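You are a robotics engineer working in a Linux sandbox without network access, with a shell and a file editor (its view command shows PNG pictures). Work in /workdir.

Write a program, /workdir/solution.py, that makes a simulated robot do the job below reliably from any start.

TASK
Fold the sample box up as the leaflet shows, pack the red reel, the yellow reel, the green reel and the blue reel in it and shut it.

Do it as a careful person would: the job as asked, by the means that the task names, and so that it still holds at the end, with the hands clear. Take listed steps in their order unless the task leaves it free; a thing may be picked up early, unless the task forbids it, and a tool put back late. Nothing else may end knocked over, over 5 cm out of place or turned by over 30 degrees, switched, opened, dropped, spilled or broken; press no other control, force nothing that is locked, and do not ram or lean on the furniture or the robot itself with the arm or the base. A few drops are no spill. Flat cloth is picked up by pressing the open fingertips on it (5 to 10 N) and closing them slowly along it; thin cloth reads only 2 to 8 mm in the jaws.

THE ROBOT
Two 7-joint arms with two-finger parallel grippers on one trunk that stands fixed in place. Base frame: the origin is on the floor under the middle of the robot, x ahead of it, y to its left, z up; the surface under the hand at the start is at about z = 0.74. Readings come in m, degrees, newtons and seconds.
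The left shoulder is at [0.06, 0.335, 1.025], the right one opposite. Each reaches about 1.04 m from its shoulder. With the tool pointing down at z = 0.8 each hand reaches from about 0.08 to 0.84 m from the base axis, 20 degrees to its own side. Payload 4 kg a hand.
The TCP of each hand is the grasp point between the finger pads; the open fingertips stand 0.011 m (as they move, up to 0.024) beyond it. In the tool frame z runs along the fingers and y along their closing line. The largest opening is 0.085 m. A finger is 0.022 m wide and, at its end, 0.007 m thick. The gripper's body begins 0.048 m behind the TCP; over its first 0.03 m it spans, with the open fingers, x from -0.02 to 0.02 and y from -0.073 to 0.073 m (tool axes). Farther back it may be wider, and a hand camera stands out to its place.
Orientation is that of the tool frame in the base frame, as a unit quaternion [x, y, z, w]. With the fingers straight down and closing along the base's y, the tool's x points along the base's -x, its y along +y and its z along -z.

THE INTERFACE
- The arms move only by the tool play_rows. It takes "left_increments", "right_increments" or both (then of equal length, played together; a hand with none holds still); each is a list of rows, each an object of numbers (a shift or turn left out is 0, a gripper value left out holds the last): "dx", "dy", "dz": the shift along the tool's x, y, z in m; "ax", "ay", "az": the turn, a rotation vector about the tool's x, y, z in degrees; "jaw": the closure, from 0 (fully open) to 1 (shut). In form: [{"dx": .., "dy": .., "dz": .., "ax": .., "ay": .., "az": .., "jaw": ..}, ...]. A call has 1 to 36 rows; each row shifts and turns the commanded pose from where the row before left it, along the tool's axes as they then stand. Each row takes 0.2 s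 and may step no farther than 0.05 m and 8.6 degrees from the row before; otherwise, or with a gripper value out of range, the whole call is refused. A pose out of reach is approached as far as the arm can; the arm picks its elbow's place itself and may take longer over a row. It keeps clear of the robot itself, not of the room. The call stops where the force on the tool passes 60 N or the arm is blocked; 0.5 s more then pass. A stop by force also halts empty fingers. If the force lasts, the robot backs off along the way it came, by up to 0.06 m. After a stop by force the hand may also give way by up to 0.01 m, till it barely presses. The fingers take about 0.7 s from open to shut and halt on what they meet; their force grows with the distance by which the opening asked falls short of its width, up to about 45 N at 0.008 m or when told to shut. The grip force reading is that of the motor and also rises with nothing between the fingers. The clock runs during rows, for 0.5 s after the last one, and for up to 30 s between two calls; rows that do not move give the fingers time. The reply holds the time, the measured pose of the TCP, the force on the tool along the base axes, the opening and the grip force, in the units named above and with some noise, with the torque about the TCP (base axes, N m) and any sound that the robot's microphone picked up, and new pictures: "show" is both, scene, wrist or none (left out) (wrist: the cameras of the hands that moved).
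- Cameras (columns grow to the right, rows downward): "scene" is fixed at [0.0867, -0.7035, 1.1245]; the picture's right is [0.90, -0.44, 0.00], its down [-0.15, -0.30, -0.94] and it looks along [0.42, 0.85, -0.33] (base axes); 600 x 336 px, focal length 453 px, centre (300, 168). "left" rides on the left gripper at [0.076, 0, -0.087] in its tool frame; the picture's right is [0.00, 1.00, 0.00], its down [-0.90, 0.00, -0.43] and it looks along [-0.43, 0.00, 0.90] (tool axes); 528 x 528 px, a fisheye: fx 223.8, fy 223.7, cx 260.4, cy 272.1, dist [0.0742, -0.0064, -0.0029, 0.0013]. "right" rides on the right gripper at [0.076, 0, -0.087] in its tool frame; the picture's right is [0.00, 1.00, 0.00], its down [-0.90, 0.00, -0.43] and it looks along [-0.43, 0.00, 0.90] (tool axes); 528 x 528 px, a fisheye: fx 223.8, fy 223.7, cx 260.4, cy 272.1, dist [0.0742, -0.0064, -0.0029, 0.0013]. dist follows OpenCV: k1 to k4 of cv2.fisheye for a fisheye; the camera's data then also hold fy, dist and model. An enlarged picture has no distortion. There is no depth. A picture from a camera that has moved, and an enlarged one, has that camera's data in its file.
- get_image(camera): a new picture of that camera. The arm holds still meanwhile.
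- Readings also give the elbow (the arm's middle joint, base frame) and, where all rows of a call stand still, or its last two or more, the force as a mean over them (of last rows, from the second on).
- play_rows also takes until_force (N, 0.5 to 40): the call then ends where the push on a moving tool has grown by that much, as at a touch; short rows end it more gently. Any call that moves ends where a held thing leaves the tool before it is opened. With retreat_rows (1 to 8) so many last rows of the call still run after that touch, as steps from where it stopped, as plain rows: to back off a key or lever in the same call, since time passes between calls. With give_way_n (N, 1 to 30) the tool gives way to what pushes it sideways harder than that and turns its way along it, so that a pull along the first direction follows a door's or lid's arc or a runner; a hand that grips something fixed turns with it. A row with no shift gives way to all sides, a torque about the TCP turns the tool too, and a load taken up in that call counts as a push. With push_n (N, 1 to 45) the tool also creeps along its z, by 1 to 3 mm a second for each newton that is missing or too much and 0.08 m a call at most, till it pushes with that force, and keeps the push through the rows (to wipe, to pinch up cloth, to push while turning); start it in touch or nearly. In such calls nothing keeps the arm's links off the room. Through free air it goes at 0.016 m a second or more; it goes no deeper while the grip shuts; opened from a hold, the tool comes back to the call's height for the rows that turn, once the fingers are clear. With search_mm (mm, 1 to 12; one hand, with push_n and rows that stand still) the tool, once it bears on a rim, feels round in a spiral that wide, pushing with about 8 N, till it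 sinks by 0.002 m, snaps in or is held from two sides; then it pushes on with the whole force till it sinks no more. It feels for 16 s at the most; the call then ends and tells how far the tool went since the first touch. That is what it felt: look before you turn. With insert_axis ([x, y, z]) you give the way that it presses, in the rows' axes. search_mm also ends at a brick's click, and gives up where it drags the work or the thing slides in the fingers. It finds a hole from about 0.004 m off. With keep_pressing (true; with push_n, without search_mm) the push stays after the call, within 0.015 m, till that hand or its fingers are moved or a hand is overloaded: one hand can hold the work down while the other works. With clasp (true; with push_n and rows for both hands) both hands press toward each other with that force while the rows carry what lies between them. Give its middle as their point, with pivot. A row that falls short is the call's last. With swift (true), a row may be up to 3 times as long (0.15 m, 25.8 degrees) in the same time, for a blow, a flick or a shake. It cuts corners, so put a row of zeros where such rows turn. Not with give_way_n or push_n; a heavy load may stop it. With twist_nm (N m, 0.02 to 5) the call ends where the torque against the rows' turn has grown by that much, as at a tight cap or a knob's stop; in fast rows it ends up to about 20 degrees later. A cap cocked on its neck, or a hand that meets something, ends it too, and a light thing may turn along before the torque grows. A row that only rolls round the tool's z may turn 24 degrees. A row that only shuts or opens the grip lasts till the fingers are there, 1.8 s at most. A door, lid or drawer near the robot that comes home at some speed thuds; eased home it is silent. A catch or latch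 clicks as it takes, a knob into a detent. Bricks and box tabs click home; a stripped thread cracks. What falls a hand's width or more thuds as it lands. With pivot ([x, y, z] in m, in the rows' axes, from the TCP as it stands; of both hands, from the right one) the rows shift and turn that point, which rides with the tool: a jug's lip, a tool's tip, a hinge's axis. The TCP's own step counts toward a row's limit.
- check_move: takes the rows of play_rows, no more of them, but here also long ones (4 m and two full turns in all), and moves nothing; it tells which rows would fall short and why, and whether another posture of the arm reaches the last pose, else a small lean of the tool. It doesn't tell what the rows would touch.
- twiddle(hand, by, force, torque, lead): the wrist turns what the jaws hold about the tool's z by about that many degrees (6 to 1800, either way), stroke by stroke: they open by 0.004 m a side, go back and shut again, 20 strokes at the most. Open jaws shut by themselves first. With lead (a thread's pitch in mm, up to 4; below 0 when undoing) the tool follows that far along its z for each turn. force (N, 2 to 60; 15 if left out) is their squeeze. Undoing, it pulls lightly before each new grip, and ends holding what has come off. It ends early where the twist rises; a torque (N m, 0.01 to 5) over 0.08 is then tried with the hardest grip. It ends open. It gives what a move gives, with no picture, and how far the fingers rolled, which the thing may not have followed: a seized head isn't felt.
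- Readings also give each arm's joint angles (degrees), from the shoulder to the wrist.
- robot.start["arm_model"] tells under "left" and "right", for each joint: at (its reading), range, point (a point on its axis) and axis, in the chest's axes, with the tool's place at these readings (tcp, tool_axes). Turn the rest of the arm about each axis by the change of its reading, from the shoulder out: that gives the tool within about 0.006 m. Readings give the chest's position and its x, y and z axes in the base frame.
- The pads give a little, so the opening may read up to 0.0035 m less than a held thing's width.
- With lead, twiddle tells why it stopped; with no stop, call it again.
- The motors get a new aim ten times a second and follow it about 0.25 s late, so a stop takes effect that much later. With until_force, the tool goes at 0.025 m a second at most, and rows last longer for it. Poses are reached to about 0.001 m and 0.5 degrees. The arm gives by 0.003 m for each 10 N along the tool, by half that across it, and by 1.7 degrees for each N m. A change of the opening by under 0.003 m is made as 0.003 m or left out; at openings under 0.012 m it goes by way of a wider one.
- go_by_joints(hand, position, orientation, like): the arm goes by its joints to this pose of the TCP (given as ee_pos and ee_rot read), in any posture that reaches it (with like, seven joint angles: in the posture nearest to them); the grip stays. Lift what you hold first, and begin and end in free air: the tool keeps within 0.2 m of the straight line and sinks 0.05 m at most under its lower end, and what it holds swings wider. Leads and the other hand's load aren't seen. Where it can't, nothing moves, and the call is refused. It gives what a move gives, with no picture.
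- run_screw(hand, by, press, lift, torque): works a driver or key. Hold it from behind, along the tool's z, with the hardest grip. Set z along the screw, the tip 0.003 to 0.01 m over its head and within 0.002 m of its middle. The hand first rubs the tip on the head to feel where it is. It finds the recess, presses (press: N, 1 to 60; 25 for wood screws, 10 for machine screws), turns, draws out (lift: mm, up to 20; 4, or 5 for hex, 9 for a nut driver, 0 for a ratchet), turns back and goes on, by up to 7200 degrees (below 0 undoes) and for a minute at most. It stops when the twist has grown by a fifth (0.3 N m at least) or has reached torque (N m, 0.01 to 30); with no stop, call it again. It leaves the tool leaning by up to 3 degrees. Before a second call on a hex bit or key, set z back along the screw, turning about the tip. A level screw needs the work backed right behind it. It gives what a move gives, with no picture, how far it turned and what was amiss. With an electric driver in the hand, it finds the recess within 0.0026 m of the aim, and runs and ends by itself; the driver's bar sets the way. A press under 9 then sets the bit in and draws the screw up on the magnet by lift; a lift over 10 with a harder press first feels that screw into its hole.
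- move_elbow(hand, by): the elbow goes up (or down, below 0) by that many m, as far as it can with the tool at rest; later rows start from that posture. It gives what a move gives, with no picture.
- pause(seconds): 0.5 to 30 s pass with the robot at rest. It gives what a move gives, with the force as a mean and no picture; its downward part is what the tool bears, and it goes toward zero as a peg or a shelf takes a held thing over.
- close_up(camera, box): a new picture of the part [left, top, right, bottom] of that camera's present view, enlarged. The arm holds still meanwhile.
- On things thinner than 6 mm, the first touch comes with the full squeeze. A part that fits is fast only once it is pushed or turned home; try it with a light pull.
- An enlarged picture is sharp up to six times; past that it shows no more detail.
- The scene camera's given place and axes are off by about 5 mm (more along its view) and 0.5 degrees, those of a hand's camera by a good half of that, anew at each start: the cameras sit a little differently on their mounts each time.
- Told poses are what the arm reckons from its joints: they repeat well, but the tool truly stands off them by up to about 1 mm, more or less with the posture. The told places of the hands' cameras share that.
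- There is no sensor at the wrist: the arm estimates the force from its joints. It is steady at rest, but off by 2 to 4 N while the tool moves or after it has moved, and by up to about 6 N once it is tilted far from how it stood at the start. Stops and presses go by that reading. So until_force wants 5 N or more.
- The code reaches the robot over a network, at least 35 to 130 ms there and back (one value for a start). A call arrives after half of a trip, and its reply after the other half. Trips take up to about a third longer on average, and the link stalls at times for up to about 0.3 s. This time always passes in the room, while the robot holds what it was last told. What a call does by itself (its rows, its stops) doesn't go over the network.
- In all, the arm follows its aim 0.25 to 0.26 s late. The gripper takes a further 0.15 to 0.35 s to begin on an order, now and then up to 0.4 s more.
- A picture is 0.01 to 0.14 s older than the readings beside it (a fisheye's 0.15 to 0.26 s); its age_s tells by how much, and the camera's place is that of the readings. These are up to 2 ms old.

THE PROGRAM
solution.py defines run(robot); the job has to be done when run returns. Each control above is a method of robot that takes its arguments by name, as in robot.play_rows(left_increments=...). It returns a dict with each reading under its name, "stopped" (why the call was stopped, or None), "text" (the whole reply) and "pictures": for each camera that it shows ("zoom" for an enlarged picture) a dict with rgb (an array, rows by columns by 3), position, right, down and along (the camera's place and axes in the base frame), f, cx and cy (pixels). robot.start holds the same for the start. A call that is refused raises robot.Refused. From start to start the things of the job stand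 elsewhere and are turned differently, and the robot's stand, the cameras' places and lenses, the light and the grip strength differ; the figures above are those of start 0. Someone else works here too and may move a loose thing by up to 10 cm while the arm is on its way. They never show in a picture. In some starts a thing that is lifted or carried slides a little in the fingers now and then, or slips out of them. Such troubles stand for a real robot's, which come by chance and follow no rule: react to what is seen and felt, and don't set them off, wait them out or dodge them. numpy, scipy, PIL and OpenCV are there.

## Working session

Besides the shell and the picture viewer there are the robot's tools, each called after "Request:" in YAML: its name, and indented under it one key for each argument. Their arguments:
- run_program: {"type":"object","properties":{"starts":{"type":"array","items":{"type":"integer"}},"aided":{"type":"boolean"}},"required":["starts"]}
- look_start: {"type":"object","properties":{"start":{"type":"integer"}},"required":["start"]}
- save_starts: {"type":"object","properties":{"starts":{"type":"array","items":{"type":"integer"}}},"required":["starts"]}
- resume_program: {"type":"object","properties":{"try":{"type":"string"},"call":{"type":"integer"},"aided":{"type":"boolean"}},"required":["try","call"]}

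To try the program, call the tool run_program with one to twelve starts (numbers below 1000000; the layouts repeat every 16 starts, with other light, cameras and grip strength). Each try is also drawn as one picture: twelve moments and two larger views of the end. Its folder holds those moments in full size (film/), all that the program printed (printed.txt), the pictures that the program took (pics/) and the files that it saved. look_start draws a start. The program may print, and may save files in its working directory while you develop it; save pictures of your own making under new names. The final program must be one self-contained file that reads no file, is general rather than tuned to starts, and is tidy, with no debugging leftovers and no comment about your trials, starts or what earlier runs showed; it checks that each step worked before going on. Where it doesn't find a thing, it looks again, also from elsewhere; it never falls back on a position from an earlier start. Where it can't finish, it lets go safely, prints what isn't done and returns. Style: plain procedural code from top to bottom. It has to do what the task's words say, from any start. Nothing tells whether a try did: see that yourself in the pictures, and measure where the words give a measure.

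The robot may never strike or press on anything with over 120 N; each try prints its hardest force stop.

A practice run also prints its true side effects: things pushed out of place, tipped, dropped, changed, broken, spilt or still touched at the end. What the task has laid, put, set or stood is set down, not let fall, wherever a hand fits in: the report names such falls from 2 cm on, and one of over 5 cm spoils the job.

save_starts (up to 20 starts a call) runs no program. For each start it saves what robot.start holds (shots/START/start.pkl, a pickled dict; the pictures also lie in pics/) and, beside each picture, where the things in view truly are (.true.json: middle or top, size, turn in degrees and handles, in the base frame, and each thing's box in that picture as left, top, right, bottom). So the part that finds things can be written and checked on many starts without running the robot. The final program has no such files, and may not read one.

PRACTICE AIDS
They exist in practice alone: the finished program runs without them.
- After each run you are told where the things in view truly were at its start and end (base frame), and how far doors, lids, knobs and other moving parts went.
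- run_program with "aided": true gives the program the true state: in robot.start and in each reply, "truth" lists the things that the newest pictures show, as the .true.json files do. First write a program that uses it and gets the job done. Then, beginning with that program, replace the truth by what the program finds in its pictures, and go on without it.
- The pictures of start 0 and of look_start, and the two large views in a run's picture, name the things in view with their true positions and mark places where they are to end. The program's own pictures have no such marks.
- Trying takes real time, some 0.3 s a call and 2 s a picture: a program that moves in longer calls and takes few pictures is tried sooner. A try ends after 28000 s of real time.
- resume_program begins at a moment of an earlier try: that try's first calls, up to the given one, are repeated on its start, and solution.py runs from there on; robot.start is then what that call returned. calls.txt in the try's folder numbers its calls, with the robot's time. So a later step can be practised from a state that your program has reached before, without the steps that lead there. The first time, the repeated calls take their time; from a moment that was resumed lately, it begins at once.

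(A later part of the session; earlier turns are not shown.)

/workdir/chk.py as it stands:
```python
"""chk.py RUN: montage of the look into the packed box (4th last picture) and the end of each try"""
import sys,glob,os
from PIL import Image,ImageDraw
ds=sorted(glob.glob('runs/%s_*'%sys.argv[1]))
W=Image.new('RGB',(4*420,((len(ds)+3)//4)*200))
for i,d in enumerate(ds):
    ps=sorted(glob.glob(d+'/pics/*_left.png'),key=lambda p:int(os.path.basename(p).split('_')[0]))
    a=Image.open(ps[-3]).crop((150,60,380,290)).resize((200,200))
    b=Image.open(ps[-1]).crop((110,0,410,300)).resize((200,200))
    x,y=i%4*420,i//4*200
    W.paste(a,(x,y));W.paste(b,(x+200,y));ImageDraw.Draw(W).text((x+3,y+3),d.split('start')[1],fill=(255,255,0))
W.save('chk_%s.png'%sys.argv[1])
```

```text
truly, parts that move: sample box front wall turns from 90 (shut) to 0 (open) degrees: -0 at the start, -0 to 90.5 on the way, 89.4 at the end; sample box wall top turns from 90 (shut) to 0 (open) degrees: -0 at the start, -0 to 98.3 on the way, 90 at the end; sample box inner wall turns from 90 (shut) to 0 (open) degrees: 0 at the start, 0 to 109 on the way, 89.2 at the end; sample box left front ear turns from 90 (shut) to 0 (open) degrees: -0 at the start, -47 to 146.6 on the way, 89.6 at the end; sample box right lid wing turns from 90 (shut) to 0 (open) degrees: 0 at the start, 0 to 162.1 on the way, 95.9 at the end; sample box lid flap turns from 90 (shut) to 0 (open) degrees: 0 at the start, 0 to 127.4 on the way, 86.6 at the end; sample box left side turns from 90 (shut) to 0 (open) degrees: 0 at the start, 0 to 151.4 on the way, 89.8 at the end; sample box right front ear turns from 90 (shut) to 0 (open) degrees: -0 at the start, -59.6 to 146.5 on the way, 89.6 at the end
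The box is folded, packed and shut.

start 550059: the program ran to its end; ended at 1016 s after 431 calls; force stops 0; side effects: none; picture: runs/076_start550059/film.png
truly, at the start (base frame, m): sample box middle [0.427, -0.003, 0.741], turned -13.0 degrees; red reel middle [0.669, 0.228, 0.751], turned 28.0 degrees; sample box inside top [0.427, -0.002, 0.743], turned -13.0 degrees; yellow reel middle [0.731, 0.089, 0.751], turned 81.0 degrees; green reel middle [0.586, -0.145, 0.751], turned -167.0 degrees; blue reel middle [0.753, -0.197, 0.751], turned -29.0 degrees; sample box lid middle [0.48, 0.217, 0.741], turned to 0.0 degrees (shut 90.0, open 0.0); sample box lid flap middle [0.504, 0.32, 0.741], turned to 0.0 degrees (shut 90.0, open 0.0); sample box left lid wing middle [0.382, 0.243, 0.741], turned to 0.0 degrees (shut 90.0, open 0.0); sample box right lid wing middle [0.578, 0.197, 0.741], turned to 0.0 degrees (shut 90.0, open 0.0); alcohol bottle middle [0.425, -0.345, 0.783], turned -90.0 degrees; sample box back wall middle [0.454, 0.109, 0.741], turned to -0.0 degrees (shut 90.0, open 0.0); sample box right front ear middle [0.507, -0.143, 0.741], turned to -0.0 degrees (shut 90.0, open 0.0); sample box left back ear middle [0.346, 0.134, 0.741], turned to 0.0 degrees (shut 90.0, open 0.0); sample box inner wall middle [0.387, -0.169, 0.741], turned to 0.0 degrees (shut 90.0, open 0.0); sample box right back ear middle [0.561, 0.083, 0.741], turned to 0.0 degrees (shut 90.0, open 0.0)
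truly, at the end (base frame, m): sample box middle [0.416, -0.045, 0.741], turned -14.0 degrees; sample box inside top [0.417, -0.043, 0.743], turned -14.0 degrees; alcohol bottle middle [0.425, -0.345, 0.783], turned -90.0 degrees; sample box left lid wing middle [0.339, -0.021, 0.767], turned to 94.5 degrees (shut 90.0, open 0.0); sample box lid middle [0.418, -0.038, 0.786], turned to 94.6 degrees (shut 90.0, open 0.0); sample box left side middle [0.332, -0.024, 0.766], turned to 89.7 degrees (shut 90.0, open 0.0); sample box back wall middle [0.439, 0.045, 0.766], turned to 87.5 degrees (shut 90.0, open 0.0); grease pot middle [0.36, -0.379, 0.763], turned -90.0 degrees; needle case middle [0.425, -0.415, 0.775], turned -90.0 degrees; sample box wall top middle [0.395, -0.131, 0.79], turned to 89.3 degrees (shut 90.0, open 0.0); sample box front wall middle [0.394, -0.134, 0.766], turned to 89.4 degrees (shut 90.0, open 0.0); sample box inner wall middle [0.396, -0.127, 0.766], turned to 89.9 degrees (shut 90.0, open 0.0); sample box lid flap middle [0.397, -0.123, 0.763], turned to 85.1 degrees (shut 90.0, open 0.0); sample box right lid wing middle [0.495, -0.06, 0.767], turned to 95.4 degrees (shut 90.0, open 0.0); sample box right side middle [0.5, -0.066, 0.766], turned to 90.8 degrees (shut 90.0, open 0.0); nozzle tube middle [0.36, -0.451, 0.77], turned -90.0 degrees
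truly, parts that move: sample box lid turns from 90 (shut) to 0 (open) degrees: 0 at the start, -1.1 to 94.6 on the way, 94.6 at the end; sample box lid flap turns from 90 (shut) to 0 (open) degrees: 0 at the start, 0 to 123.6 on the way, 85.1 at the end; sample box left lid wing turns from 90 (shut) to 0 (open) degrees: 0 at the start, 0 to 158.8 on the way, 94.5 at the end; sample box right lid wing turns from 90 (shut) to 0 (open) degrees: 0 at the start, 0 to 160.4 on the way, 95.4 at the end; sample box back wall turns from 90 (shut) to 0 (open) degrees: -0 at the start, -0.2 to 90.5 on the way, 87.5 at the end; sample box right front ear turns from 90 (shut) to 0 (open) degrees: -0 at the start, -65.7 to 147 on the way, 89.6 at the end; sample box left back ear turns from 90 (shut) to 0 (open) degrees: 0 at the start, -37.4 to 145.5 on the way, 89.4 at the end; sample box inner wall turns from 90 (shut) to 0 (open) degrees: 0 at the start, 0 to 108.6 on the way, 89.9 at the end
setback: the yellow reel is not where it was
The box is folded, packed and shut.

start 603212: the program ran to its end; ended at 944 s after 412 calls; force stops 0; side effects: none; picture: runs/076_start603212/film.png
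truly, at the start (base frame, m): sample box middle [0.612, 0.008, 0.741], turned -9.0 degrees; red reel middle [0.818, 0.15, 0.751], turned 110.0 degrees; sample box inside top [0.612, 0.009, 0.743], turned -9.0 degrees; yellow reel middle [0.853, 0.01, 0.751], turned 96.0 degrees; green reel middle [0.812, -0.179, 0.751], turned 160.0 degrees; blue reel middle [0.806, -0.075, 0.751], turned -112.0 degrees; alcohol bottle middle [0.575, -0.295, 0.783], turned -90.0 degrees; grease pot middle [0.51, -0.329, 0.763], turned -90.0 degrees; needle case middle [0.575, -0.365, 0.775], turned -90.0 degrees; sample box left lid wing middle [0.548, 0.25, 0.741], turned to 0.0 degrees (shut 90.0, open 0.0); sample box inner wall middle [0.586, -0.16, 0.741], turned to 0.0 degrees (shut 90.0, open 0.0); sample box left back ear middle [0.521, 0.139, 0.741], turned to 0.0 degrees (shut 90.0, open 0.0); nozzle tube middle [0.51, -0.401, 0.77], turned -90.0 degrees; sample box wall top middle [0.59, -0.134, 0.741], turned to -0.0 degrees (shut 90.0, open 0.0); sample box left front ear middle [0.485, -0.091, 0.741], turned to -0.0 degrees (shut 90.0, open 0.0); sample box front wall middle [0.594, -0.107, 0.741], turned to -0.0 degrees (shut 90.0, open 0.0)
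truly, at the end (base frame, m): sample box middle [0.527, -0.055, 0.741], turned -10.0 degrees; sample box inside top [0.527, -0.053, 0.743], turned -10.0 degrees; alcohol bottle middle [0.575, -0.295, 0.783], turned -90.0 degrees; sample box lid middle [0.528, -0.048, 0.788], turned to 93.5 degrees (shut 90.0, open 0.0); sample box left lid wing middle [0.448, -0.036, 0.769], turned to 93.2 degrees (shut 90.0, open 0.0); sample box left side middle [0.442, -0.039, 0.766], turned to 89.7 degrees (shut 90.0, open 0.0); needle case middle [0.575, -0.365, 0.775], turned -90.0 degrees; grease pot middle [0.51, -0.329, 0.763], turned -90.0 degrees; sample box back wall middle [0.544, 0.036, 0.766], turned to 87.4 degrees (shut 90.0, open 0.0); nozzle tube middle [0.51, -0.401, 0.77], turned -90.0 degrees; sample box wall top middle [0.511, -0.142, 0.79], turned to 88.9 degrees (shut 90.0, open 0.0); oil dropper middle [0.575, -0.43, 0.779], turned -90.0 degrees; sample box front wall middle [0.51, -0.145, 0.766], turned to 89.4 degrees (shut 90.0, open 0.0); sample box lid flap middle [0.512, -0.134, 0.767], turned to 86.2 degrees (shut 90.0, open 0.0); sample box inner wall middle [0.511, -0.138, 0.766], turned to 90.3 degrees (shut 90.0, open 0.0); sample box right lid wing middle [0.606, -0.065, 0.769], turned to 95.8 degrees (shut 90.0, open 0.0)
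truly, parts that move: sample box left lid wing turns from 90 (shut) to 0 (open) degrees: 0 at the start, 0 to 156.4 on the way, 93.2 at the end; sample box inner wall turns from 90 (shut) to 0 (open) degrees: 0 at the start, 0 to 108.8 on the way, 90.3 at the end; sample box left back ear turns from 90 (shut) to 0 (open) degrees: 0 at the start, -28.3 to 147.2 on the way, 89.4 at the end; sample box wall top turns from 90 (shut) to 0 (open) degrees: -0 at the start, -0 to 98.3 on the way, 88.9 at the end; sample box left front ear turns from 90 (shut) to 0 (open) degrees: -0 at the start, -28.4 to 148.1 on the way, 89.6 at the end; sample box front wall turns from 90 (shut) to 0 (open) degrees: -0 at the start, -0 to 90.6 on the way, 89.4 at the end; sample box lid turns from 90 (shut) to 0 (open) degrees: 0 at the start, -2.4 to 93.5 on the way, 93.5 at the end; sample box right lid wing turns from 90 (shut) to 0 (open) degrees: 0 at the start, 0 to 160.6 on the way, 95.8 at the end
the arm keeps its posture: it found no way there; nothing moved
The box is folded, packed and shut.

start 671229: the program ran to its end; ended at 1012 s after 413 calls; force stops 0; side effects: none; picture: runs/076_start671229/film.png
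truly, at the start (base frame, m): sample box middle [0.357, -0.071, 0.741], turned -11.0 degrees; red reel middle [0.63, 0.213, 0.751], turned 51.0 degrees; sample box inside top [0.358, -0.069, 0.743], turned -11.0 degrees; yellow reel middle [0.615, 0.057, 0.751], turned -60.0 degrees; green reel middle [0.518, 0.276, 0.751], turned 33.0 degrees; blue reel middle [0.633, -0.039, 0.751], turned 104.0 degrees; sample box lid flap middle [0.42, 0.255, 0.741], turned to 0.0 degrees (shut 90.0, open 0.0); sample box right lid wing middle [0.5, 0.135, 0.741], turned to 0.0 degrees (shut 90.0, open 0.0); sample box right front ear middle [0.444, -0.207, 0.741], turned to -0.0 degrees (shut 90.0, open 0.0); sample box lid middle [0.4, 0.151, 0.741], turned to 0.0 degrees (shut 90.0, open 0.0); sample box right side middle [0.466, -0.092, 0.741], turned to 0.0 degrees (shut 90.0, open 0.0); sample box front wall middle [0.335, -0.185, 0.741], turned to -0.0 degrees (shut 90.0, open 0.0); sample box wall top middle [0.33, -0.212, 0.741], turned to -0.0 degrees (shut 90.0, open 0.0); sample box inner wall middle [0.325, -0.238, 0.741], turned to 0.0 degrees (shut 90.0, open 0.0); alcohol bottle middle [0.325, -0.345, 0.783], turned -90.0 degrees; sample box right back ear middle [0.488, 0.021, 0.741], turned to 0.0 degrees (shut 90.0, open 0.0)
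truly, at the end (base frame, m): sample box middle [0.356, -0.069, 0.741], turned -12.0 degrees; sample box inside top [0.357, -0.067, 0.743], turned -12.0 degrees; alcohol bottle middle [0.325, -0.345, 0.783], turned -90.0 degrees; sample box left lid wing middle [0.278, -0.048, 0.77], turned to 93.3 degrees (shut 90.0, open 0.0); sample box lid middle [0.358, -0.062, 0.789], turned to 93.0 degrees (shut 90.0, open 0.0); sample box left side middle [0.272, -0.051, 0.766], turned to 89.7 degrees (shut 90.0, open 0.0); sample box back wall middle [0.375, 0.022, 0.766], turned to 87.4 degrees (shut 90.0, open 0.0); needle case middle [0.325, -0.415, 0.775], turned -90.0 degrees; sample box wall top middle [0.338, -0.155, 0.789], turned to 91.8 degrees (shut 90.0, open 0.0); grease pot middle [0.26, -0.379, 0.763], turned -90.0 degrees; sample box left front ear middle [0.282, -0.144, 0.766], turned to 89.6 degrees (shut 90.0, open 0.0); sample box front wall middle [0.338, -0.159, 0.766], turned to 89.4 degrees (shut 90.0, open 0.0); sample box inner wall middle [0.339, -0.152, 0.766], turned to 87.3 degrees (shut 90.0, open 0.0); sample box lid flap middle [0.34, -0.147, 0.769], turned to 86.7 degrees (shut 90.0, open 0.0); sample box right lid wing middle [0.436, -0.081, 0.77], turned to 96.1 degrees (shut 90.0, open 0.0); sample box right side middle [0.441, -0.086, 0.766], turned to 91.2 degrees (shut 90.0, open 0.0)
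truly, parts that move: sample box lid flap turns from 90 (shut) to 0 (open) degrees: 0 at the start, 0 to 126.5 on the way, 86.7 at the end; sample box right lid wing turns from 90 (shut) to 0 (open) degrees: 0 at the start, 0 to 161.9 on the way, 96.1 at the end; sample box right front ear turns from 90 (shut) to 0 (open) degrees: -0 at the start, -68.1 to 147 on the way, 89.6 at the end; sample box lid turns from 90 (shut) to 0 (open) degrees: 0 at the start, -1.2 to 93 on the way, 93 at the end; sample box right side turns from 90 (shut) to 0 (open) degrees: 0 at the start, 0 to 157.5 on the way, 91.2 at the end; sample box front wall turns from 90 (shut) to 0 (open) degrees: -0 at the start, -0.1 to 90.6 on the way, 89.4 at the end; sample box wall top turns from 90 (shut) to 0 (open) degrees: -0 at the start, -0 to 98.6 on the way, 91.8 at the end; sample box inner wall turns from 90 (shut) to 0 (open) degrees: 0 at the start, 0 to 108.3 on the way, 87.3 at the end
setback: the red reel is not where it was
The box is folded, packed and shut.

start 702238: the program ran to its end; ended at 895 s after 385 calls; force stops 0; side effects: none; picture: runs/076_start702238/film.png
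truly, at the start (base frame, m): sample box middle [0.411, 0.006, 0.741], turned -8.0 degrees; red reel middle [0.723, 0.3, 0.751], turned -128.0 degrees; sample box inside top [0.411, 0.008, 0.743], turned -8.0 degrees; yellow reel middle [0.642, 0.123, 0.751], turned 61.0 degrees; green reel middle [0.624, 0.026, 0.751], turned -130.0 degrees; blue reel middle [0.598, -0.073, 0.751], turned 12.0 degrees; sample box right lid wing middle [0.542, 0.219, 0.741], turned to 0.0 degrees (shut 90.0, open 0.0); sample box lid middle [0.442, 0.23, 0.741], turned to 0.0 degrees (shut 90.0, open 0.0); sample box right front ear middle [0.504, -0.126, 0.741], turned to -0.0 degrees (shut 90.0, open 0.0); alcohol bottle middle [0.375, -0.295, 0.783], turned -90.0 degrees; sample box lid flap middle [0.457, 0.335, 0.741], turned to 0.0 degrees (shut 90.0, open 0.0); sample box inner wall middle [0.387, -0.162, 0.741], turned to 0.0 degrees (shut 90.0, open 0.0); sample box back wall middle [0.427, 0.121, 0.741], turned to -0.0 degrees (shut 90.0, open 0.0); sample box wall top middle [0.391, -0.136, 0.741], turned to -0.0 degrees (shut 90.0, open 0.0); sample box right back ear middle [0.536, 0.105, 0.741], turned to 0.0 degrees (shut 90.0, open 0.0); sample box front wall middle [0.394, -0.109, 0.741], turned to -0.0 degrees (shut 90.0, open 0.0)
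truly, at the end (base frame, m): sample box middle [0.404, -0.033, 0.741], turned -9.0 degrees; sample box inside top [0.405, -0.032, 0.743], turned -9.0 degrees; alcohol bottle middle [0.375, -0.295, 0.783], turned -90.0 degrees; sample box left lid wing middle [0.326, -0.017, 0.769], turned to 95.5 degrees (shut 90.0, open 0.0); sample box lid middle [0.406, -0.026, 0.788], turned to 93.8 degrees (shut 90.0, open 0.0); sample box left side middle [0.319, -0.02, 0.766], turned to 89.9 degrees (shut 90.0, open 0.0); sample box back wall middle [0.419, 0.058, 0.766], turned to 87.5 degrees (shut 90.0, open 0.0); needle case middle [0.375, -0.365, 0.775], turned -90.0 degrees; sample box wall top middle [0.391, -0.121, 0.79], turned to 90.5 degrees (shut 90.0, open 0.0); grease pot middle [0.31, -0.329, 0.763], turned -90.0 degrees; sample box left front ear middle [0.334, -0.112, 0.766], turned to 89.6 degrees (shut 90.0, open 0.0); sample box front wall middle [0.39, -0.124, 0.766], turned to 89.4 degrees (shut 90.0, open 0.0); sample box inner wall middle [0.391, -0.117, 0.766], turned to 88.7 degrees (shut 90.0, open 0.0); sample box lid flap middle [0.392, -0.113, 0.766], turned to 85.9 degrees (shut 90.0, open 0.0); oil dropper middle [0.375, -0.43, 0.779], turned -90.0 degrees; nozzle tube middle [0.31, -0.401, 0.77], turned -90.0 degrees
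truly, parts that move: sample box right lid wing turns from 90 (shut) to 0 (open) degrees: 0 at the start, 0 to 160.3 on the way, 95.6 at the end; sample box lid turns from 90 (shut) to 0 (open) degrees: 0 at the start, -1.1 to 93.8 on the way, 93.8 at the end; sample box right front ear turns from 90 (shut) to 0 (open) degrees: -0 at the start, -57.6 to 147.6 on the way, 89.6 at the end; sample box lid flap turns from 90 (shut) to 0 (open) degrees: 0 at the start, 0 to 126.6 on the way, 85.9 at the end; sample box inner wall turns from 90 (shut) to 0 (open) degrees: 0 at the start, 0 to 109.3 on the way, 88.7 at the end; sample box back wall turns from 90 (shut) to 0 (open) degrees: -0 at the start, -0.2 to 90.5 on the way, 87.5 at the end; sample box wall top turns from 90 (shut) to 0 (open) degrees: -0 at the start, -0 to 98.5 on the way, 90.5 at the end; sample box right back ear turns from 90 (shut) to 0 (open) degrees: 0 at the start, -57.6 to 146.1 on the way, 89.5 at the end
The box is folded, packed and shut.

start 745247: the program ran to its end; ended at 970 s after 422 calls; force stops 0; side effects: none; picture: runs/076_start745247/film.png
truly, at the start (base frame, m): sample box middle [0.377, -0.04, 0.741], turned -10.0 degrees; red reel middle [0.666, 0.064, 0.751], turned -107.0 degrees; sample box inside top [0.377, -0.038, 0.743], turned -10.0 degrees; yellow reel middle [0.667, -0.289, 0.751], turned -166.0 degrees; green reel middle [0.716, -0.104, 0.751], turned -171.0 degrees; blue reel middle [0.569, -0.147, 0.751], turned -81.0 degrees; sample box right lid wing middle [0.515, 0.169, 0.741], turned to 0.0 degrees (shut 90.0, open 0.0); alcohol bottle middle [0.375, -0.395, 0.783], turned -90.0 degrees; sample box right back ear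 middle [0.505, 0.055, 0.741], turned to 0.0 degrees (shut 90.0, open 0.0); sample box lid middle [0.415, 0.183, 0.741], turned to 0.0 degrees (shut 90.0, open 0.0); sample box back wall middle [0.396, 0.074, 0.741], turned to -0.0 degrees (shut 90.0, open 0.0); needle case middle [0.375, -0.465, 0.775], turned -90.0 degrees; sample box right front ear middle [0.465, -0.174, 0.741], turned to -0.0 degrees (shut 90.0, open 0.0); sample box lid flap middle [0.434, 0.288, 0.741], turned to 0.0 degrees (shut 90.0, open 0.0); teal caddy middle [0.545, -0.465, 0.753], turned -90.0 degrees; sample box inner wall middle [0.347, -0.207, 0.741], turned to 0.0 degrees (shut 90.0, open 0.0)
truly, at the end (base frame, m): sample box middle [0.379, -0.035, 0.741], turned -10.0 degrees; sample box inside top [0.379, -0.034, 0.743], turned -10.0 degrees; sample box left lid wing middle [0.3, -0.017, 0.77], turned to 93.7 degrees (shut 90.0, open 0.0); sample box lid middle [0.38, -0.028, 0.789], turned to 93.1 degrees (shut 90.0, open 0.0); sample box left side middle [0.294, -0.02, 0.766], turned to 89.8 degrees (shut 90.0, open 0.0); sample box back wall middle [0.396, 0.056, 0.766], turned to 87.4 degrees (shut 90.0, open 0.0); alcohol bottle middle [0.375, -0.395, 0.783], turned -90.0 degrees; sample box wall top middle [0.363, -0.122, 0.79], turned to 90.3 degrees (shut 90.0, open 0.0); sample box front wall middle [0.362, -0.126, 0.766], turned to 89.4 degrees (shut 90.0, open 0.0); sample box lid flap middle [0.365, -0.114, 0.768], turned to 86.5 degrees (shut 90.0, open 0.0); sample box inner wall middle [0.364, -0.119, 0.766], turned to 88.8 degrees (shut 90.0, open 0.0); sample box right lid wing middle [0.459, -0.046, 0.77], turned to 95.3 degrees (shut 90.0, open 0.0); sample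 box right side middle [0.464, -0.051, 0.766], turned to 90.3 degrees (shut 90.0, open 0.0); grease pot middle [0.31, -0.429, 0.763], turned -90.0 degrees; needle case middle [0.375, -0.465, 0.775], turned -90.0 degrees; nozzle tube middle [0.31, -0.501, 0.77], turned -90.0 degrees
truly, parts that move: sample box right lid wing turns from 90 (shut) to 0 (open) degrees: 0 at the start, 0 to 159.7 on the way, 95.3 at the end; sample box right back ear turns from 90 (shut) to 0 (open) degrees: 0 at the start, -56.8 to 146.5 on the way, 89.4 at the end; sample box lid turns from 90 (shut) to 0 (open) degrees: 0 at the start, -1.1 to 93.1 on the way, 93.1 at the end; sample box back wall turns from 90 (shut) to 0 (open) degrees: -0 at the start, -0.2 to 90.5 on the way, 87.4 at the end; sample box right front ear turns from 90 (shut) to 0 (open) degrees: -0 at the start, -56.8 to 146.5 on the way, 89.6 at the end; sample box lid flap turns from 90 (shut) to 0 (open) degrees: 0 at the start, 0 to 124.4 on the way, 86.5 at the end; sample box inner wall turns from 90 (shut) to 0 (open) degrees: 0 at the start, 0 to 109.1 on the way, 88.8 at the end; sample box front wall turns from 90 (shut) to 0 (open) degrees: -0 at the start, -0.1 to 90.6 on the way, 89.4 at the end
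setback: the red reel is not where it was
The box is folded, packed and shut.

start 801236: the program ran to its end; ended at 981 s after 426 calls; force stops 0; side effects: none; picture: runs/076_start801236/film.png
truly, at the start (base frame, m): sample box middle [0.389, -0.105, 0.741], turned 13.0 degrees; red reel middle [0.565, 0.143, 0.751], turned -115.0 degrees; sample box inside top [0.389, -0.104, 0.743], turned 13.0 degrees; yellow reel middle [0.671, 0.136, 0.751], turned 32.0 degrees; green reel middle [0.614, 0.029, 0.751], turned -52.0 degrees; blue reel middle [0.622, -0.132, 0.751], turned -41.0 degrees; sample box right front ear middle [0.523, -0.195, 0.741], turned to -0.0 degrees (shut 90.0, open 0.0); sample box front wall middle [0.415, -0.218, 0.741], turned to -0.0 degrees (shut 90.0, open 0.0); sample box wall top middle [0.421, -0.245, 0.741], turned to -0.0 degrees (shut 90.0, open 0.0); sample box inner wall middle [0.427, -0.271, 0.741], turned to 0.0 degrees (shut 90.0, open 0.0); sample box right side middle [0.497, -0.081, 0.741], turned to 0.0 degrees (shut 90.0, open 0.0); sample box right lid wing middle [0.437, 0.141, 0.741], turned to 0.0 degrees (shut 90.0, open 0.0); alcohol bottle middle [0.375, -0.395, 0.783], turned -90.0 degrees; sample box lid middle [0.339, 0.115, 0.741], turned to 0.0 degrees (shut 90.0, open 0.0); sample box right back ear middle [0.472, 0.032, 0.741], turned to 0.0 degrees (shut 90.0, open 0.0); sample box left front ear middle [0.308, -0.244, 0.741], turned to -0.0 degrees (shut 90.0, open 0.0)
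truly, at the end (base frame, m): sample box middle [0.389, -0.105, 0.741], turned 13.0 degrees; sample box inside top [0.389, -0.103, 0.743], turned 13.0 degrees; sample box left lid wing middle [0.309, -0.118, 0.769], turned to 92.5 degrees (shut 90.0, open 0.0); sample box lid middle [0.388, -0.098, 0.788], turned to 93.7 degrees (shut 90.0, open 0.0); sample box left side middle [0.305, -0.123, 0.766], turned to 90.4 degrees (shut 90.0, open 0.0); sample box back wall middle [0.369, -0.014, 0.766], turned to 87.5 degrees (shut 90.0, open 0.0); sample box wall top middle [0.408, -0.191, 0.789], turned to 90.9 degrees (shut 90.0, open 0.0); alcohol bottle middle [0.375, -0.395, 0.783], turned -90.0 degrees; sample box front wall middle [0.409, -0.194, 0.766], turned to 89.4 degrees (shut 90.0, open 0.0); sample box inner wall middle [0.408, -0.187, 0.766], turned to 88.3 degrees (shut 90.0, open 0.0); sample box lid flap middle [0.407, -0.183, 0.766], turned to 85.9 degrees (shut 90.0, open 0.0); sample box right lid wing middle [0.467, -0.083, 0.769], turned to 95.6 degrees (shut 90.0, open 0.0); sample box right side middle [0.474, -0.086, 0.766], turned to 89.8 degrees (shut 90.0, open 0.0); needle case middle [0.375, -0.465, 0.775], turned -90.0 degrees; teal caddy middle [0.545, -0.465, 0.753], turned -90.0 degrees; grease pot middle [0.31, -0.429, 0.763], turned -90.0 degrees
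truly, parts that move: sample box right front ear turns from 90 (shut) to 0 (open) degrees: -0 at the start, -39.1 to 146.9 on the way, 89.6 at the end; sample box front wall turns from 90 (shut) to 0 (open) degrees: -0 at the start, -0.1 to 90.5 on the way, 89.4 at the end; sample box wall top turns from 90 (shut) to 0 (open) degrees: -0 at the start, -0 to 98.3 on the way, 90.9 at the end; sample box inner wall turns from 90 (shut) to 0 (open) degrees: 0 at the start, 0 to 108.9 on the way, 88.3 at the end; sample box right side turns from 90 (shut) to 0 (open) degrees: 0 at the start, 0 to 149.4 on the way, 89.8 at the end; sample box right lid wing turns from 90 (shut) to 0 (open) degrees: 0 at the start, 0 to 160.3 on the way, 95.6 at the end; sample box lid turns from 90 (shut) to 0 (open) degrees: 0 at the start, -1.2 to 93.7 on the way, 93.7 at the end; sample box right back ear turns from 90 (shut) to 0 (open) degrees: 0 at the start, -39.1 to 146.6 on the way, 89.4 at the end
setback: stopped in row 5 (right hand): the held thing left the tool; the commanded pose is now the measured one
The box is folded, packed and shut.

start 866003: the program ran to its end; ended at 913 s after 403 calls; force stops 0; side effects: none; picture: runs/076_start866003/film.png
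truly, at the start (base frame, m): sample box middle [0.434, 0.025, 0.741], turned 11.0 degrees; red reel middle [0.67, 0.212, 0.751], turned 172.0 degrees; sample box inside top [0.434, 0.026, 0.743], turned 11.0 degrees; yellow reel middle [0.678, 0.049, 0.751], turned -103.0 degrees; green reel middle [0.711, -0.079, 0.751], turned 58.0 degrees; blue reel middle [0.728, -0.227, 0.751], turned 155.0 degrees; sample box right back ear middle [0.521, 0.158, 0.741], turned to 0.0 degrees (shut 90.0, open 0.0); sample box right lid wing middle [0.49, 0.269, 0.741], turned to 0.0 degrees (shut 90.0, open 0.0); sample box lid middle [0.392, 0.247, 0.741], turned to 0.0 degrees (shut 90.0, open 0.0); sample box back wall middle [0.413, 0.138, 0.741], turned to -0.0 degrees (shut 90.0, open 0.0); sample box right side middle [0.543, 0.045, 0.741], turned to 0.0 degrees (shut 90.0, open 0.0); sample box lid flap middle [0.372, 0.351, 0.741], turned to 0.0 degrees (shut 90.0, open 0.0); alcohol bottle middle [0.425, -0.345, 0.783], turned -90.0 degrees; sample box left lid wing middle [0.293, 0.231, 0.741], turned to 0.0 degrees (shut 90.0, open 0.0); sample box left back ear middle [0.304, 0.117, 0.741], turned to 0.0 degrees (shut 90.0, open 0.0); needle case middle [0.425, -0.415, 0.775], turned -90.0 degrees
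truly, at the end (base frame, m): sample box middle [0.442, -0.022, 0.741], turned 9.0 degrees; sample box inside top [0.442, -0.02, 0.743], turned 9.0 degrees; sample box left lid wing middle [0.361, -0.031, 0.77], turned to 92.8 degrees (shut 90.0, open 0.0); sample box lid middle [0.441, -0.015, 0.789], turned to 93.1 degrees (shut 90.0, open 0.0); sample box left side middle [0.356, -0.036, 0.766], turned to 89.6 degrees (shut 90.0, open 0.0); sample box back wall middle [0.427, 0.07, 0.766], turned to 87.4 degrees (shut 90.0, open 0.0); sample box wall top middle [0.456, -0.109, 0.79], turned to 88.5 degrees (shut 90.0, open 0.0); sample box front wall middle [0.457, -0.112, 0.766], turned to 89.4 degrees (shut 90.0, open 0.0); alcohol bottle middle [0.425, -0.345, 0.783], turned -90.0 degrees; sample box inner wall middle [0.456, -0.105, 0.766], turned to 90.7 degrees (shut 90.0, open 0.0); sample box lid flap middle [0.455, -0.101, 0.768], turned to 86.5 degrees (shut 90.0, open 0.0); sample box right lid wing middle [0.52, -0.005, 0.77], turned to 95.3 degrees (shut 90.0, open 0.0); sample box right side middle [0.527, -0.008, 0.766], turned to 90.8 degrees (shut 90.0, open 0.0); needle case middle [0.425, -0.415, 0.775], turned -90.0 degrees; teal caddy middle [0.595, -0.415, 0.753], turned -90.0 degrees; grease pot middle [0.36, -0.379, 0.763], turned -90.0 degrees
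truly, parts that move: sample box right back ear turns from 90 (shut) to 0 (open) degrees: 0 at the start, -62.8 to 144.9 on the way, 89.5 at the end; sample box right lid wing turns from 90 (shut) to 0 (open) degrees: 0 at the start, 0 to 159.7 on the way, 95.3 at the end; sample box lid turns from 90 (shut) to 0 (open) degrees: 0 at the start, -1.1 to 93.1 on the way, 93.1 at the end; sample box back wall turns from 90 (shut) to 0 (open) degrees: -0 at the start, -0.2 to 90.5 on the way, 87.4 at the end; sample box right side turns from 90 (shut) to 0 (open) degrees: 0 at the start, 0 to 156.1 on the way, 90.8 at the end; sample box lid flap turns from 90 (shut) to 0 (open) degrees: 0 at the start, 0 to 127.6 on the way, 86.5 at the end; sample box left lid wing turns from 90 (shut) to 0 (open) degrees: 0 at the start, -0.1 to 155.7 on the way, 92.8 at the end; sample box left back ear turns from 90 (shut) to 0 (open) degrees: 0 at the start, -28.6 to 145.3 on the way, 89.4 at the end
The box is folded, packed and shut.

start 930010: the program ran to its end; ended at 894 s after 385 calls; force stops 0; side effects: none; picture: runs/076_start930010/film.png
truly, at the start (base frame, m): sample box middle [0.441, -0.039, 0.741], turned 14.0 degrees; red reel middle [0.616, 0.246, 0.751], turned 41.0 degrees; sample box inside top [0.441, -0.037, 0.743], turned 14.0 degrees; yellow reel middle [0.657, 0.157, 0.751], turned 168.0 degrees; green reel middle [0.684, -0.002, 0.751], turned 111.0 degrees; blue reel middle [0.665, -0.092, 0.751], turned 53.0 degrees; sample box right lid wing middle [0.485, 0.208, 0.741], turned to 0.0 degrees (shut 90.0, open 0.0); sample box lid middle [0.388, 0.181, 0.741], turned to 0.0 degrees (shut 90.0, open 0.0); sample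 box lid flap middle [0.363, 0.284, 0.741], turned to 0.0 degrees (shut 90.0, open 0.0); sample box right back ear middle [0.521, 0.099, 0.741], turned to 0.0 degrees (shut 90.0, open 0.0); alcohol bottle middle [0.375, -0.295, 0.783], turned -90.0 degrees; sample box back wall middle [0.414, 0.073, 0.741], turned to -0.0 degrees (shut 90.0, open 0.0); sample box wall top middle [0.475, -0.178, 0.741], turned to -0.0 degrees (shut 90.0, open 0.0); sample box front wall middle [0.468, -0.152, 0.741], turned to -0.0 degrees (shut 90.0, open 0.0); sample box left front ear middle [0.361, -0.179, 0.741], turned to -0.0 degrees (shut 90.0, open 0.0); sample box inner wall middle [0.481, -0.204, 0.741], turned to 0.0 degrees (shut 90.0, open 0.0)
truly, at the end (base frame, m): sample box middle [0.442, -0.037, 0.741], turned 13.0 degrees; sample box inside top [0.441, -0.036, 0.743], turned 13.0 degrees; sample box left lid wing middle [0.362, -0.052, 0.77], turned to 94.0 degrees (shut 90.0, open 0.0); sample box lid middle [0.44, -0.03, 0.788], turned to 93.3 degrees (shut 90.0, open 0.0); sample box left side middle [0.358, -0.057, 0.766], turned to 91.1 degrees (shut 90.0, open 0.0); sample box back wall middle [0.42, 0.053, 0.766], turned to 87.4 degrees (shut 90.0, open 0.0); sample box wall top middle [0.462, -0.124, 0.79], turned to 90.0 degrees (shut 90.0, open 0.0); teal caddy middle [0.545, -0.365, 0.753], turned -90.0 degrees; sample box front wall middle [0.463, -0.127, 0.766], turned to 89.4 degrees (shut 90.0, open 0.0); sample box inner wall middle [0.461, -0.12, 0.766], turned to 89.2 degrees (shut 90.0, open 0.0); sample box lid flap middle [0.46, -0.115, 0.768], turned to 86.3 degrees (shut 90.0, open 0.0); sample box right lid wing middle [0.519, -0.015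, 0.77], turned to 95.9 degrees (shut 90.0, open 0.0); sample box right side middle [0.526, -0.018, 0.766], turned to 89.8 degrees (shut 90.0, open 0.0); alcohol bottle middle [0.375, -0.295, 0.783], turned -90.0 degrees; needle case middle [0.375, -0.365, 0.775], turned -90.0 degrees; oil dropper middle [0.375, -0.43, 0.779], turned -90.0 degrees
truly, parts that move: sample box right lid wing turns from 90 (shut) to 0 (open) degrees: 0 at the start, 0 to 160.7 on the way, 95.9 at the end; sample box lid turns from 90 (shut) to 0 (open) degrees: 0 at the start, -1.2 to 93.3 on the way, 93.3 at the end; sample box lid flap turns from 90 (shut) to 0 (open) degrees: 0 at the start, 0 to 128.6 on the way, 86.3 at the end; sample box right back ear turns from 90 (shut) to 0 (open) degrees: 0 at the start, -49.5 to 144.8 on the way, 89.4 at the end; sample box back wall turns from 90 (shut) to 0 (open) degrees: -0 at the start, -0.2 to 90.5 on the way, 87.4 at the end; sample box wall top turns from 90 (shut) to 0 (open) degrees: -0 at the start, -0 to 98.6 on the way, 90 at the end; sample box front wall turns from 90 (shut) to 0 (open) degrees: -0 at the start, -0 to 90.5 on the way, 89.4 at the end; sample box left front ear turns from 90 (shut) to 0 (open) degrees: -0 at the start, -57 to 147.6 on the way, 89.6 at the end
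The box is folded, packed and shut.

start 987660: the program ran to its end; ended at 988 s after 427 calls; force stops 0; side effects: none; picture: runs/076_start987660/film.png
truly, at the start (base frame, m): sample box middle [0.612, 0.007, 0.741], turned -9.0 degrees; red reel middle [0.818, 0.15, 0.751], turned 110.0 degrees; sample box inside top [0.612, 0.009, 0.743], turned -9.0 degrees; yellow reel middle [0.853, 0.01, 0.751], turned 96.0 degrees; green reel middle [0.812, -0.179, 0.751], turned 160.0 degrees; blue reel middle [0.806, -0.075, 0.751], turned -112.0 degrees; alcohol bottle middle [0.575, -0.295, 0.783], turned -90.0 degrees; sample box inner wall middle [0.585, -0.161, 0.741], turned to 0.0 degrees (shut 90.0, open 0.0); sample box wall top middle [0.59, -0.134, 0.741], turned to -0.0 degrees (shut 90.0, open 0.0); sample box left front ear middle [0.485, -0.091, 0.741], turned to -0.0 degrees (shut 90.0, open 0.0); grease pot middle [0.51, -0.329, 0.763], turned -90.0 degrees; sample box front wall middle [0.594, -0.107, 0.741], turned to -0.0 degrees (shut 90.0, open 0.0); needle case middle [0.575, -0.365, 0.775], turned -90.0 degrees; sample box left back ear middle [0.521, 0.139, 0.741], turned to 0.0 degrees (shut 90.0, open 0.0); sample box left lid wing middle [0.548, 0.25, 0.741], turned to 0.0 degrees (shut 90.0, open 0.0); nozzle tube middle [0.51, -0.401, 0.77], turned -90.0 degrees
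truly, at the end (base frame, m): sample box middle [0.527, -0.053, 0.741], turned -12.0 degrees; sample box inside top [0.527, -0.052, 0.743], turned -12.0 degrees; alcohol bottle middle [0.575, -0.295, 0.783], turned -90.0 degrees; sample box left lid wing middle [0.449, -0.033, 0.77], turned to 94.2 degrees (shut 90.0, open 0.0); sample box lid middle [0.528, -0.047, 0.789], turned to 93.1 degrees (shut 90.0, open 0.0); sample box left side middle [0.443, -0.036, 0.766], turned to 91.3 degrees (shut 90.0, open 0.0); grease pot middle [0.51, -0.329, 0.763], turned -90.0 degrees; needle case middle [0.575, -0.365, 0.775], turned -90.0 degrees; sample box back wall middle [0.546, 0.037, 0.766], turned to 87.4 degrees (shut 90.0, open 0.0); nozzle tube middle [0.51, -0.401, 0.77], turned -90.0 degrees; sample box wall top middle [0.509, -0.14, 0.79], turned to 88.0 degrees (shut 90.0, open 0.0); oil dropper middle [0.575, -0.43, 0.779], turned -90.0 degrees; sample box front wall middle [0.508, -0.143, 0.766], turned to 89.4 degrees (shut 90.0, open 0.0); sample box lid flap middle [0.511, -0.132, 0.768], turned to 86.6 degrees (shut 90.0, open 0.0); sample box inner wall middle [0.51, -0.136, 0.766], turned to 91.1 degrees (shut 90.0, open 0.0); sample box right lid wing middle [0.606, -0.066, 0.77], turned to 95.0 degrees (shut 90.0, open 0.0)
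truly, parts that move: sample box inner wall turns from 90 (shut) to 0 (open) degrees: 0 at the start, 0 to 109.3 on the way, 91.1 at the end; sample box wall top turns from 90 (shut) to 0 (open) degrees: -0 at the start, -0 to 98.6 on the way, 88 at the end; sample box left front ear turns from 90 (shut) to 0 (open) degrees: -0 at the start, -66.2 to 148.3 on the way, 89.9 at the end; sample box front wall turns from 90 (shut) to 0 (open) degrees: -0 at the start, -0 to 90.6 on the way, 89.4 at the end; sample box left back ear turns from 90 (shut) to 0 (open) degrees: 0 at the start, -66.2 to 149.2 on the way, 89.5 at the end; sample box left lid wing turns from 90 (shut) to 0 (open) degrees: 0 at the start, 0 to 158 on the way, 94.2 at the end; sample box lid turns from 90 (shut) to 0 (open) degrees: 0 at the start, -1.2 to 93.1 on the way, 93.1 at the end; sample box right lid wing turns from 90 (shut) to 0 (open) degrees: 0 at the start, 0 to 159.4 on the way, 95 at the end
the arm keeps its posture: it found no way there; nothing moved
The box is folded, packed and shut.
```

```bash
cd /workdir && python chk.py 076; d=runs/076_start801236; sed -n '290,385p' $d/calls.txt | cut -c1-110; ls $d/pics/*.png | tail -60 | xargs -n1 basename | tr '\n' ' '; cat mont.py
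```

```text
290 717.0 s play_rows
291 719.1 s play_rows
292 720.4 s play_rows
293 725.5 s play_rows
294 725.6 s get_image
295 725.7 s get_image
296 728.5 s play_rows
297 730.4 s play_rows
298 732.6 s play_rows
299 733.7 s play_rows
300 735.7 s play_rows
301 735.7 s get_image
302 738.3 s play_rows
303 741.3 s go_by_joints
304 743.1 s play_rows
305 745.0 s play_rows
306 745.1 s get_image
307 746.6 s play_rows
308 746.6 s get_image
309 748.8 s play_rows
310 750.1 s play_rows
311 751.5 s play_rows
312 756.2 s play_rows
313 756.2 s get_image
314 756.3 s get_image
315 759.0 s play_rows
316 760.6 s play_rows
317 762.8 s play_rows
318 763.9 s play_rows
319 766.0 s play_rows
320 766.1 s get_image
321 769.8 s play_rows
322 771.5 s play_rows
323 771.6 s get_image
324 773.1 s play_rows
325 773.1 s get_image
326 775.3 s play_rows
327 776.6 s play_rows
328 778.0 s play_rows
329 781.1 s play_rows
330 781.2 s get_image
331 781.2 s get_image
332 784.1 s play_rows
333 786.1 s play_rows
334 788.3 s play_rows
335 789.9 s play_rows
336 791.8 s play_rows
337 791.9 s get_image
338 795.3 s play_rows
339 802.1 s go_by_joints
340 811.8 s go_by_joints
341 813.7 s play_rows
342 815.3 s go_by_joints
343 816.8 s play_rows
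344 816.9 s get_image
345 818.4 s play_rows
346 818.5 s get_image
347 820.6 s play_rows
348 821.9 s play_rows
349 823.4 s play_rows
350 824.8 s play_rows
351 826.4 s play_rows
352 827.4 s play_rows
353 828.7 s play_rows
354 830.1 s play_rows
355 839.4 s go_by_joints
356 840.5 s play_rows
357 840.6 s get_image
358 840.7 s get_image
359 843.3 s play_rows
360 844.8 s go_by_joints
361 844.8 s get_image
362 846.4 s play_rows
363 856.7 s go_by_joints
364 857.9 s play_rows
365 857.9 s get_image
366 859.8 s play_rows
367 859.8 s get_image
368 862.1 s play_rows
369 862.1 s get_image
370 864.4 s play_rows
371 864.5 s get_image
372 867.1 s play_rows
373 867.2 s get_image
374 868.6 s play_rows
375 878.2 s go_by_joints
376 879.5 s play_rows
377 881.0 s play_rows
378 881.1 s get_image
379 881.1 s get_image
380 883.7 s play_rows
381 893.1 s go_by_joints
382 894.4 s play_rows
383 895.9 s play_rows
384 896.0 s get_image
385 897.5 s play_rows
094_right.png 107_left.png 108_right.png 130_left.png 131_right.png 150_left.png 156_left.png 157_right.png 201_left.png 207_left.png 208_right.png 227_left.png 228_right.png 250_left.png 251_right.png 273_left.png 278_left.png 279_right.png 295_left.png 300_left.png 301_right.png 316_left.png 323_left.png 324_right.png 330_left.png 332_left.png 338_left.png 339_right.png 345_left.png 350_left.png 352_left.png 357_left.png 358_right.png 365_left.png 368_left.png 370_left.png 375_left.png 376_right.png 382_left.png 390_right.png 392_right.png 403_left.png 404_right.png 407_left.png 412_left.png 414_left.png 416_left.png 418_left.png 420_left.png 425_left.png 426_right.png 431_right.png 433_right.png 439_left.png 440_right.png 446_right.png 448_left.png 454_left.png 455_right.png 475_left.png import sys
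from PIL import Image, ImageDraw
def mont(files,out,cols=3,scale=1.0):
    ims=[Image.open(f).convert('RGB') for f in files]
    ims=[i.resize((int(i.width*scale),int(i.height*scale)),Image.LANCZOS) for i in ims]
    w=max(i.width for i in ims);h=max(i.height for i in ims)
    M=Image.new('RGB',(w*cols,h*((len(ims)+cols-1)//cols)))
    for k,i in enumerate(ims):
        ImageDraw.Draw(i).text((3,3),files[k].split('/')[-1],fill=(255,255,0))
        M.paste(i,((k%cols)*w,(k//cols)*h))
    M.save(out)
if __name__=='__main__':
    mont(sys.argv[4:],sys.argv[1],int(sys.argv[2]),float(sys.argv[3]))
```

View /workdir/chk_076.png

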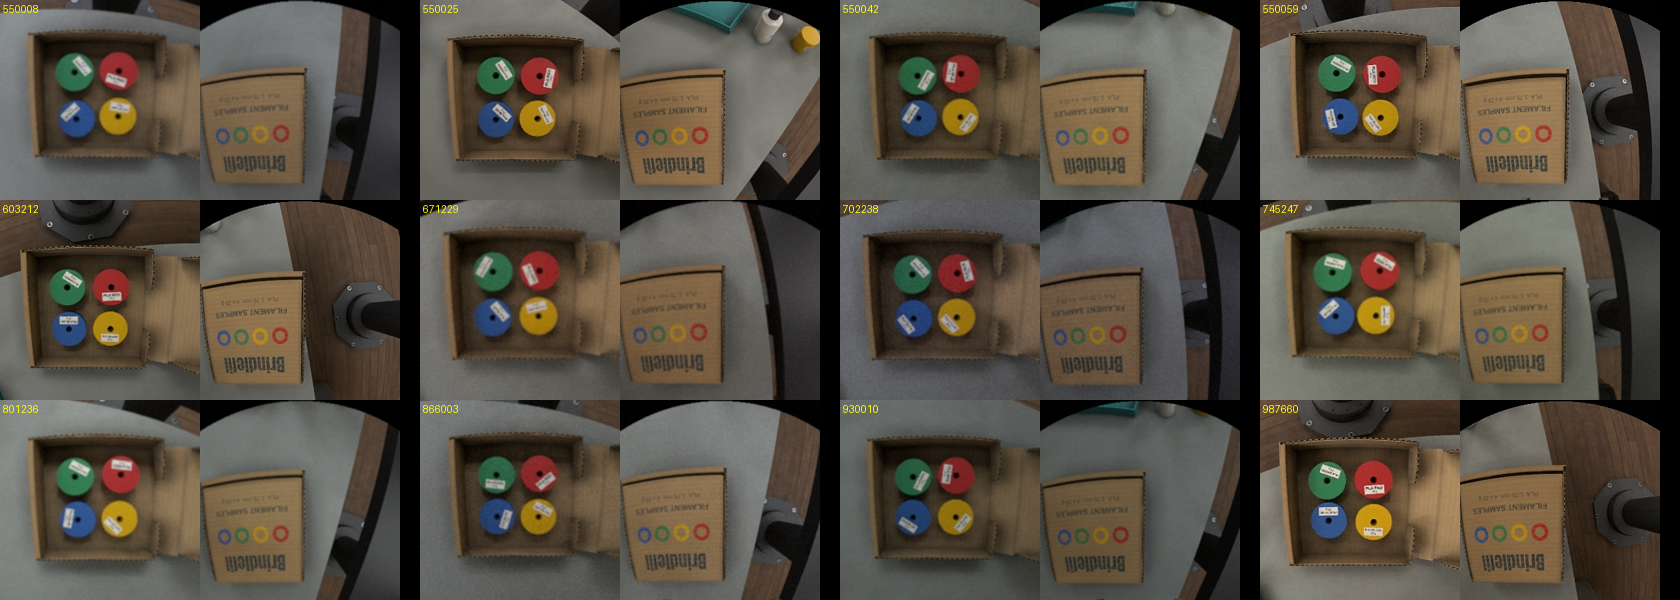

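```bash
cd /workdir && d=runs/076_start801236/pics; python mont.py v1.png 4 0.7 $d/392_right.png $d/404_right.png $d/407_left.png $d/414_left.png $d/426_right.png $d/433_right.png $d/446_right.png $d/448_left.png; cmp solution.py runs/076_start801236/solution.py && cmp solution.py runs/075_start220/solution.py && echo same; grep -n "#" solution.py | cut -c1-130
```

```text
same
19:TIP = 11            # half the width of a fingertip
21:WRIST = 310         # from the TCP back to the wrist
22:REACH = 690         # from the shoulder to the wrist, with some bend left in the elbow
23:CRAMPED = 260       # the same, with the elbow nearly shut
24:APART = 280         # between two hands that turn or pass each other
25:LANE = 185          # from the middle of the box to where a hand passes it
27:CELL = 5            # of the map of the table
29:TABLE_TINT, CARD_TINT = (0, -0.06), (0.21, -0.33)   # logarithms of red and of blue over green
31:ROUND_REEL, ON_REEL = 68, 40   # openings that pass and that squeeze a reel
33:# In the order of packing; coming in over the far side, no reel passes over another.
43:# The flat blank. For each panel: what it hangs on, a point of its crease, the direction from the
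44:# crease to its free edge, and its outline.
78:# ---------------------------------------------------------------- geometry
130:# ---------------------------------------------------------------- moving
373:# ---------------------------------------------------------------- seeing
672:# ---------------------------------------------------------------- finding the box
736:# ---------------------------------------------------------------- folding
1041:# ---------------------------------------------------------------- packing
1292:# ---------------------------------------------------------------- shutting
1347:# ---------------------------------------------------------------- the job
```

View /workdir/v1.png

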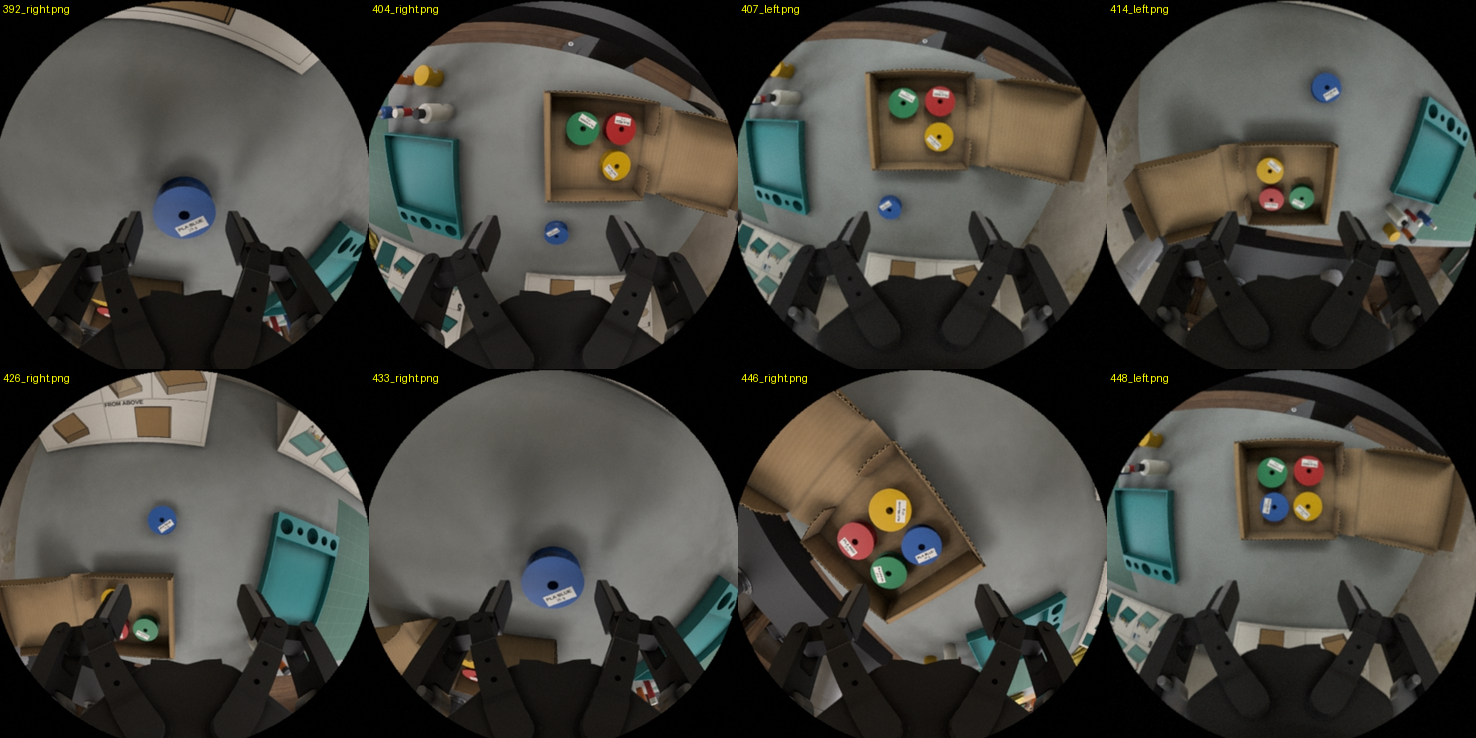

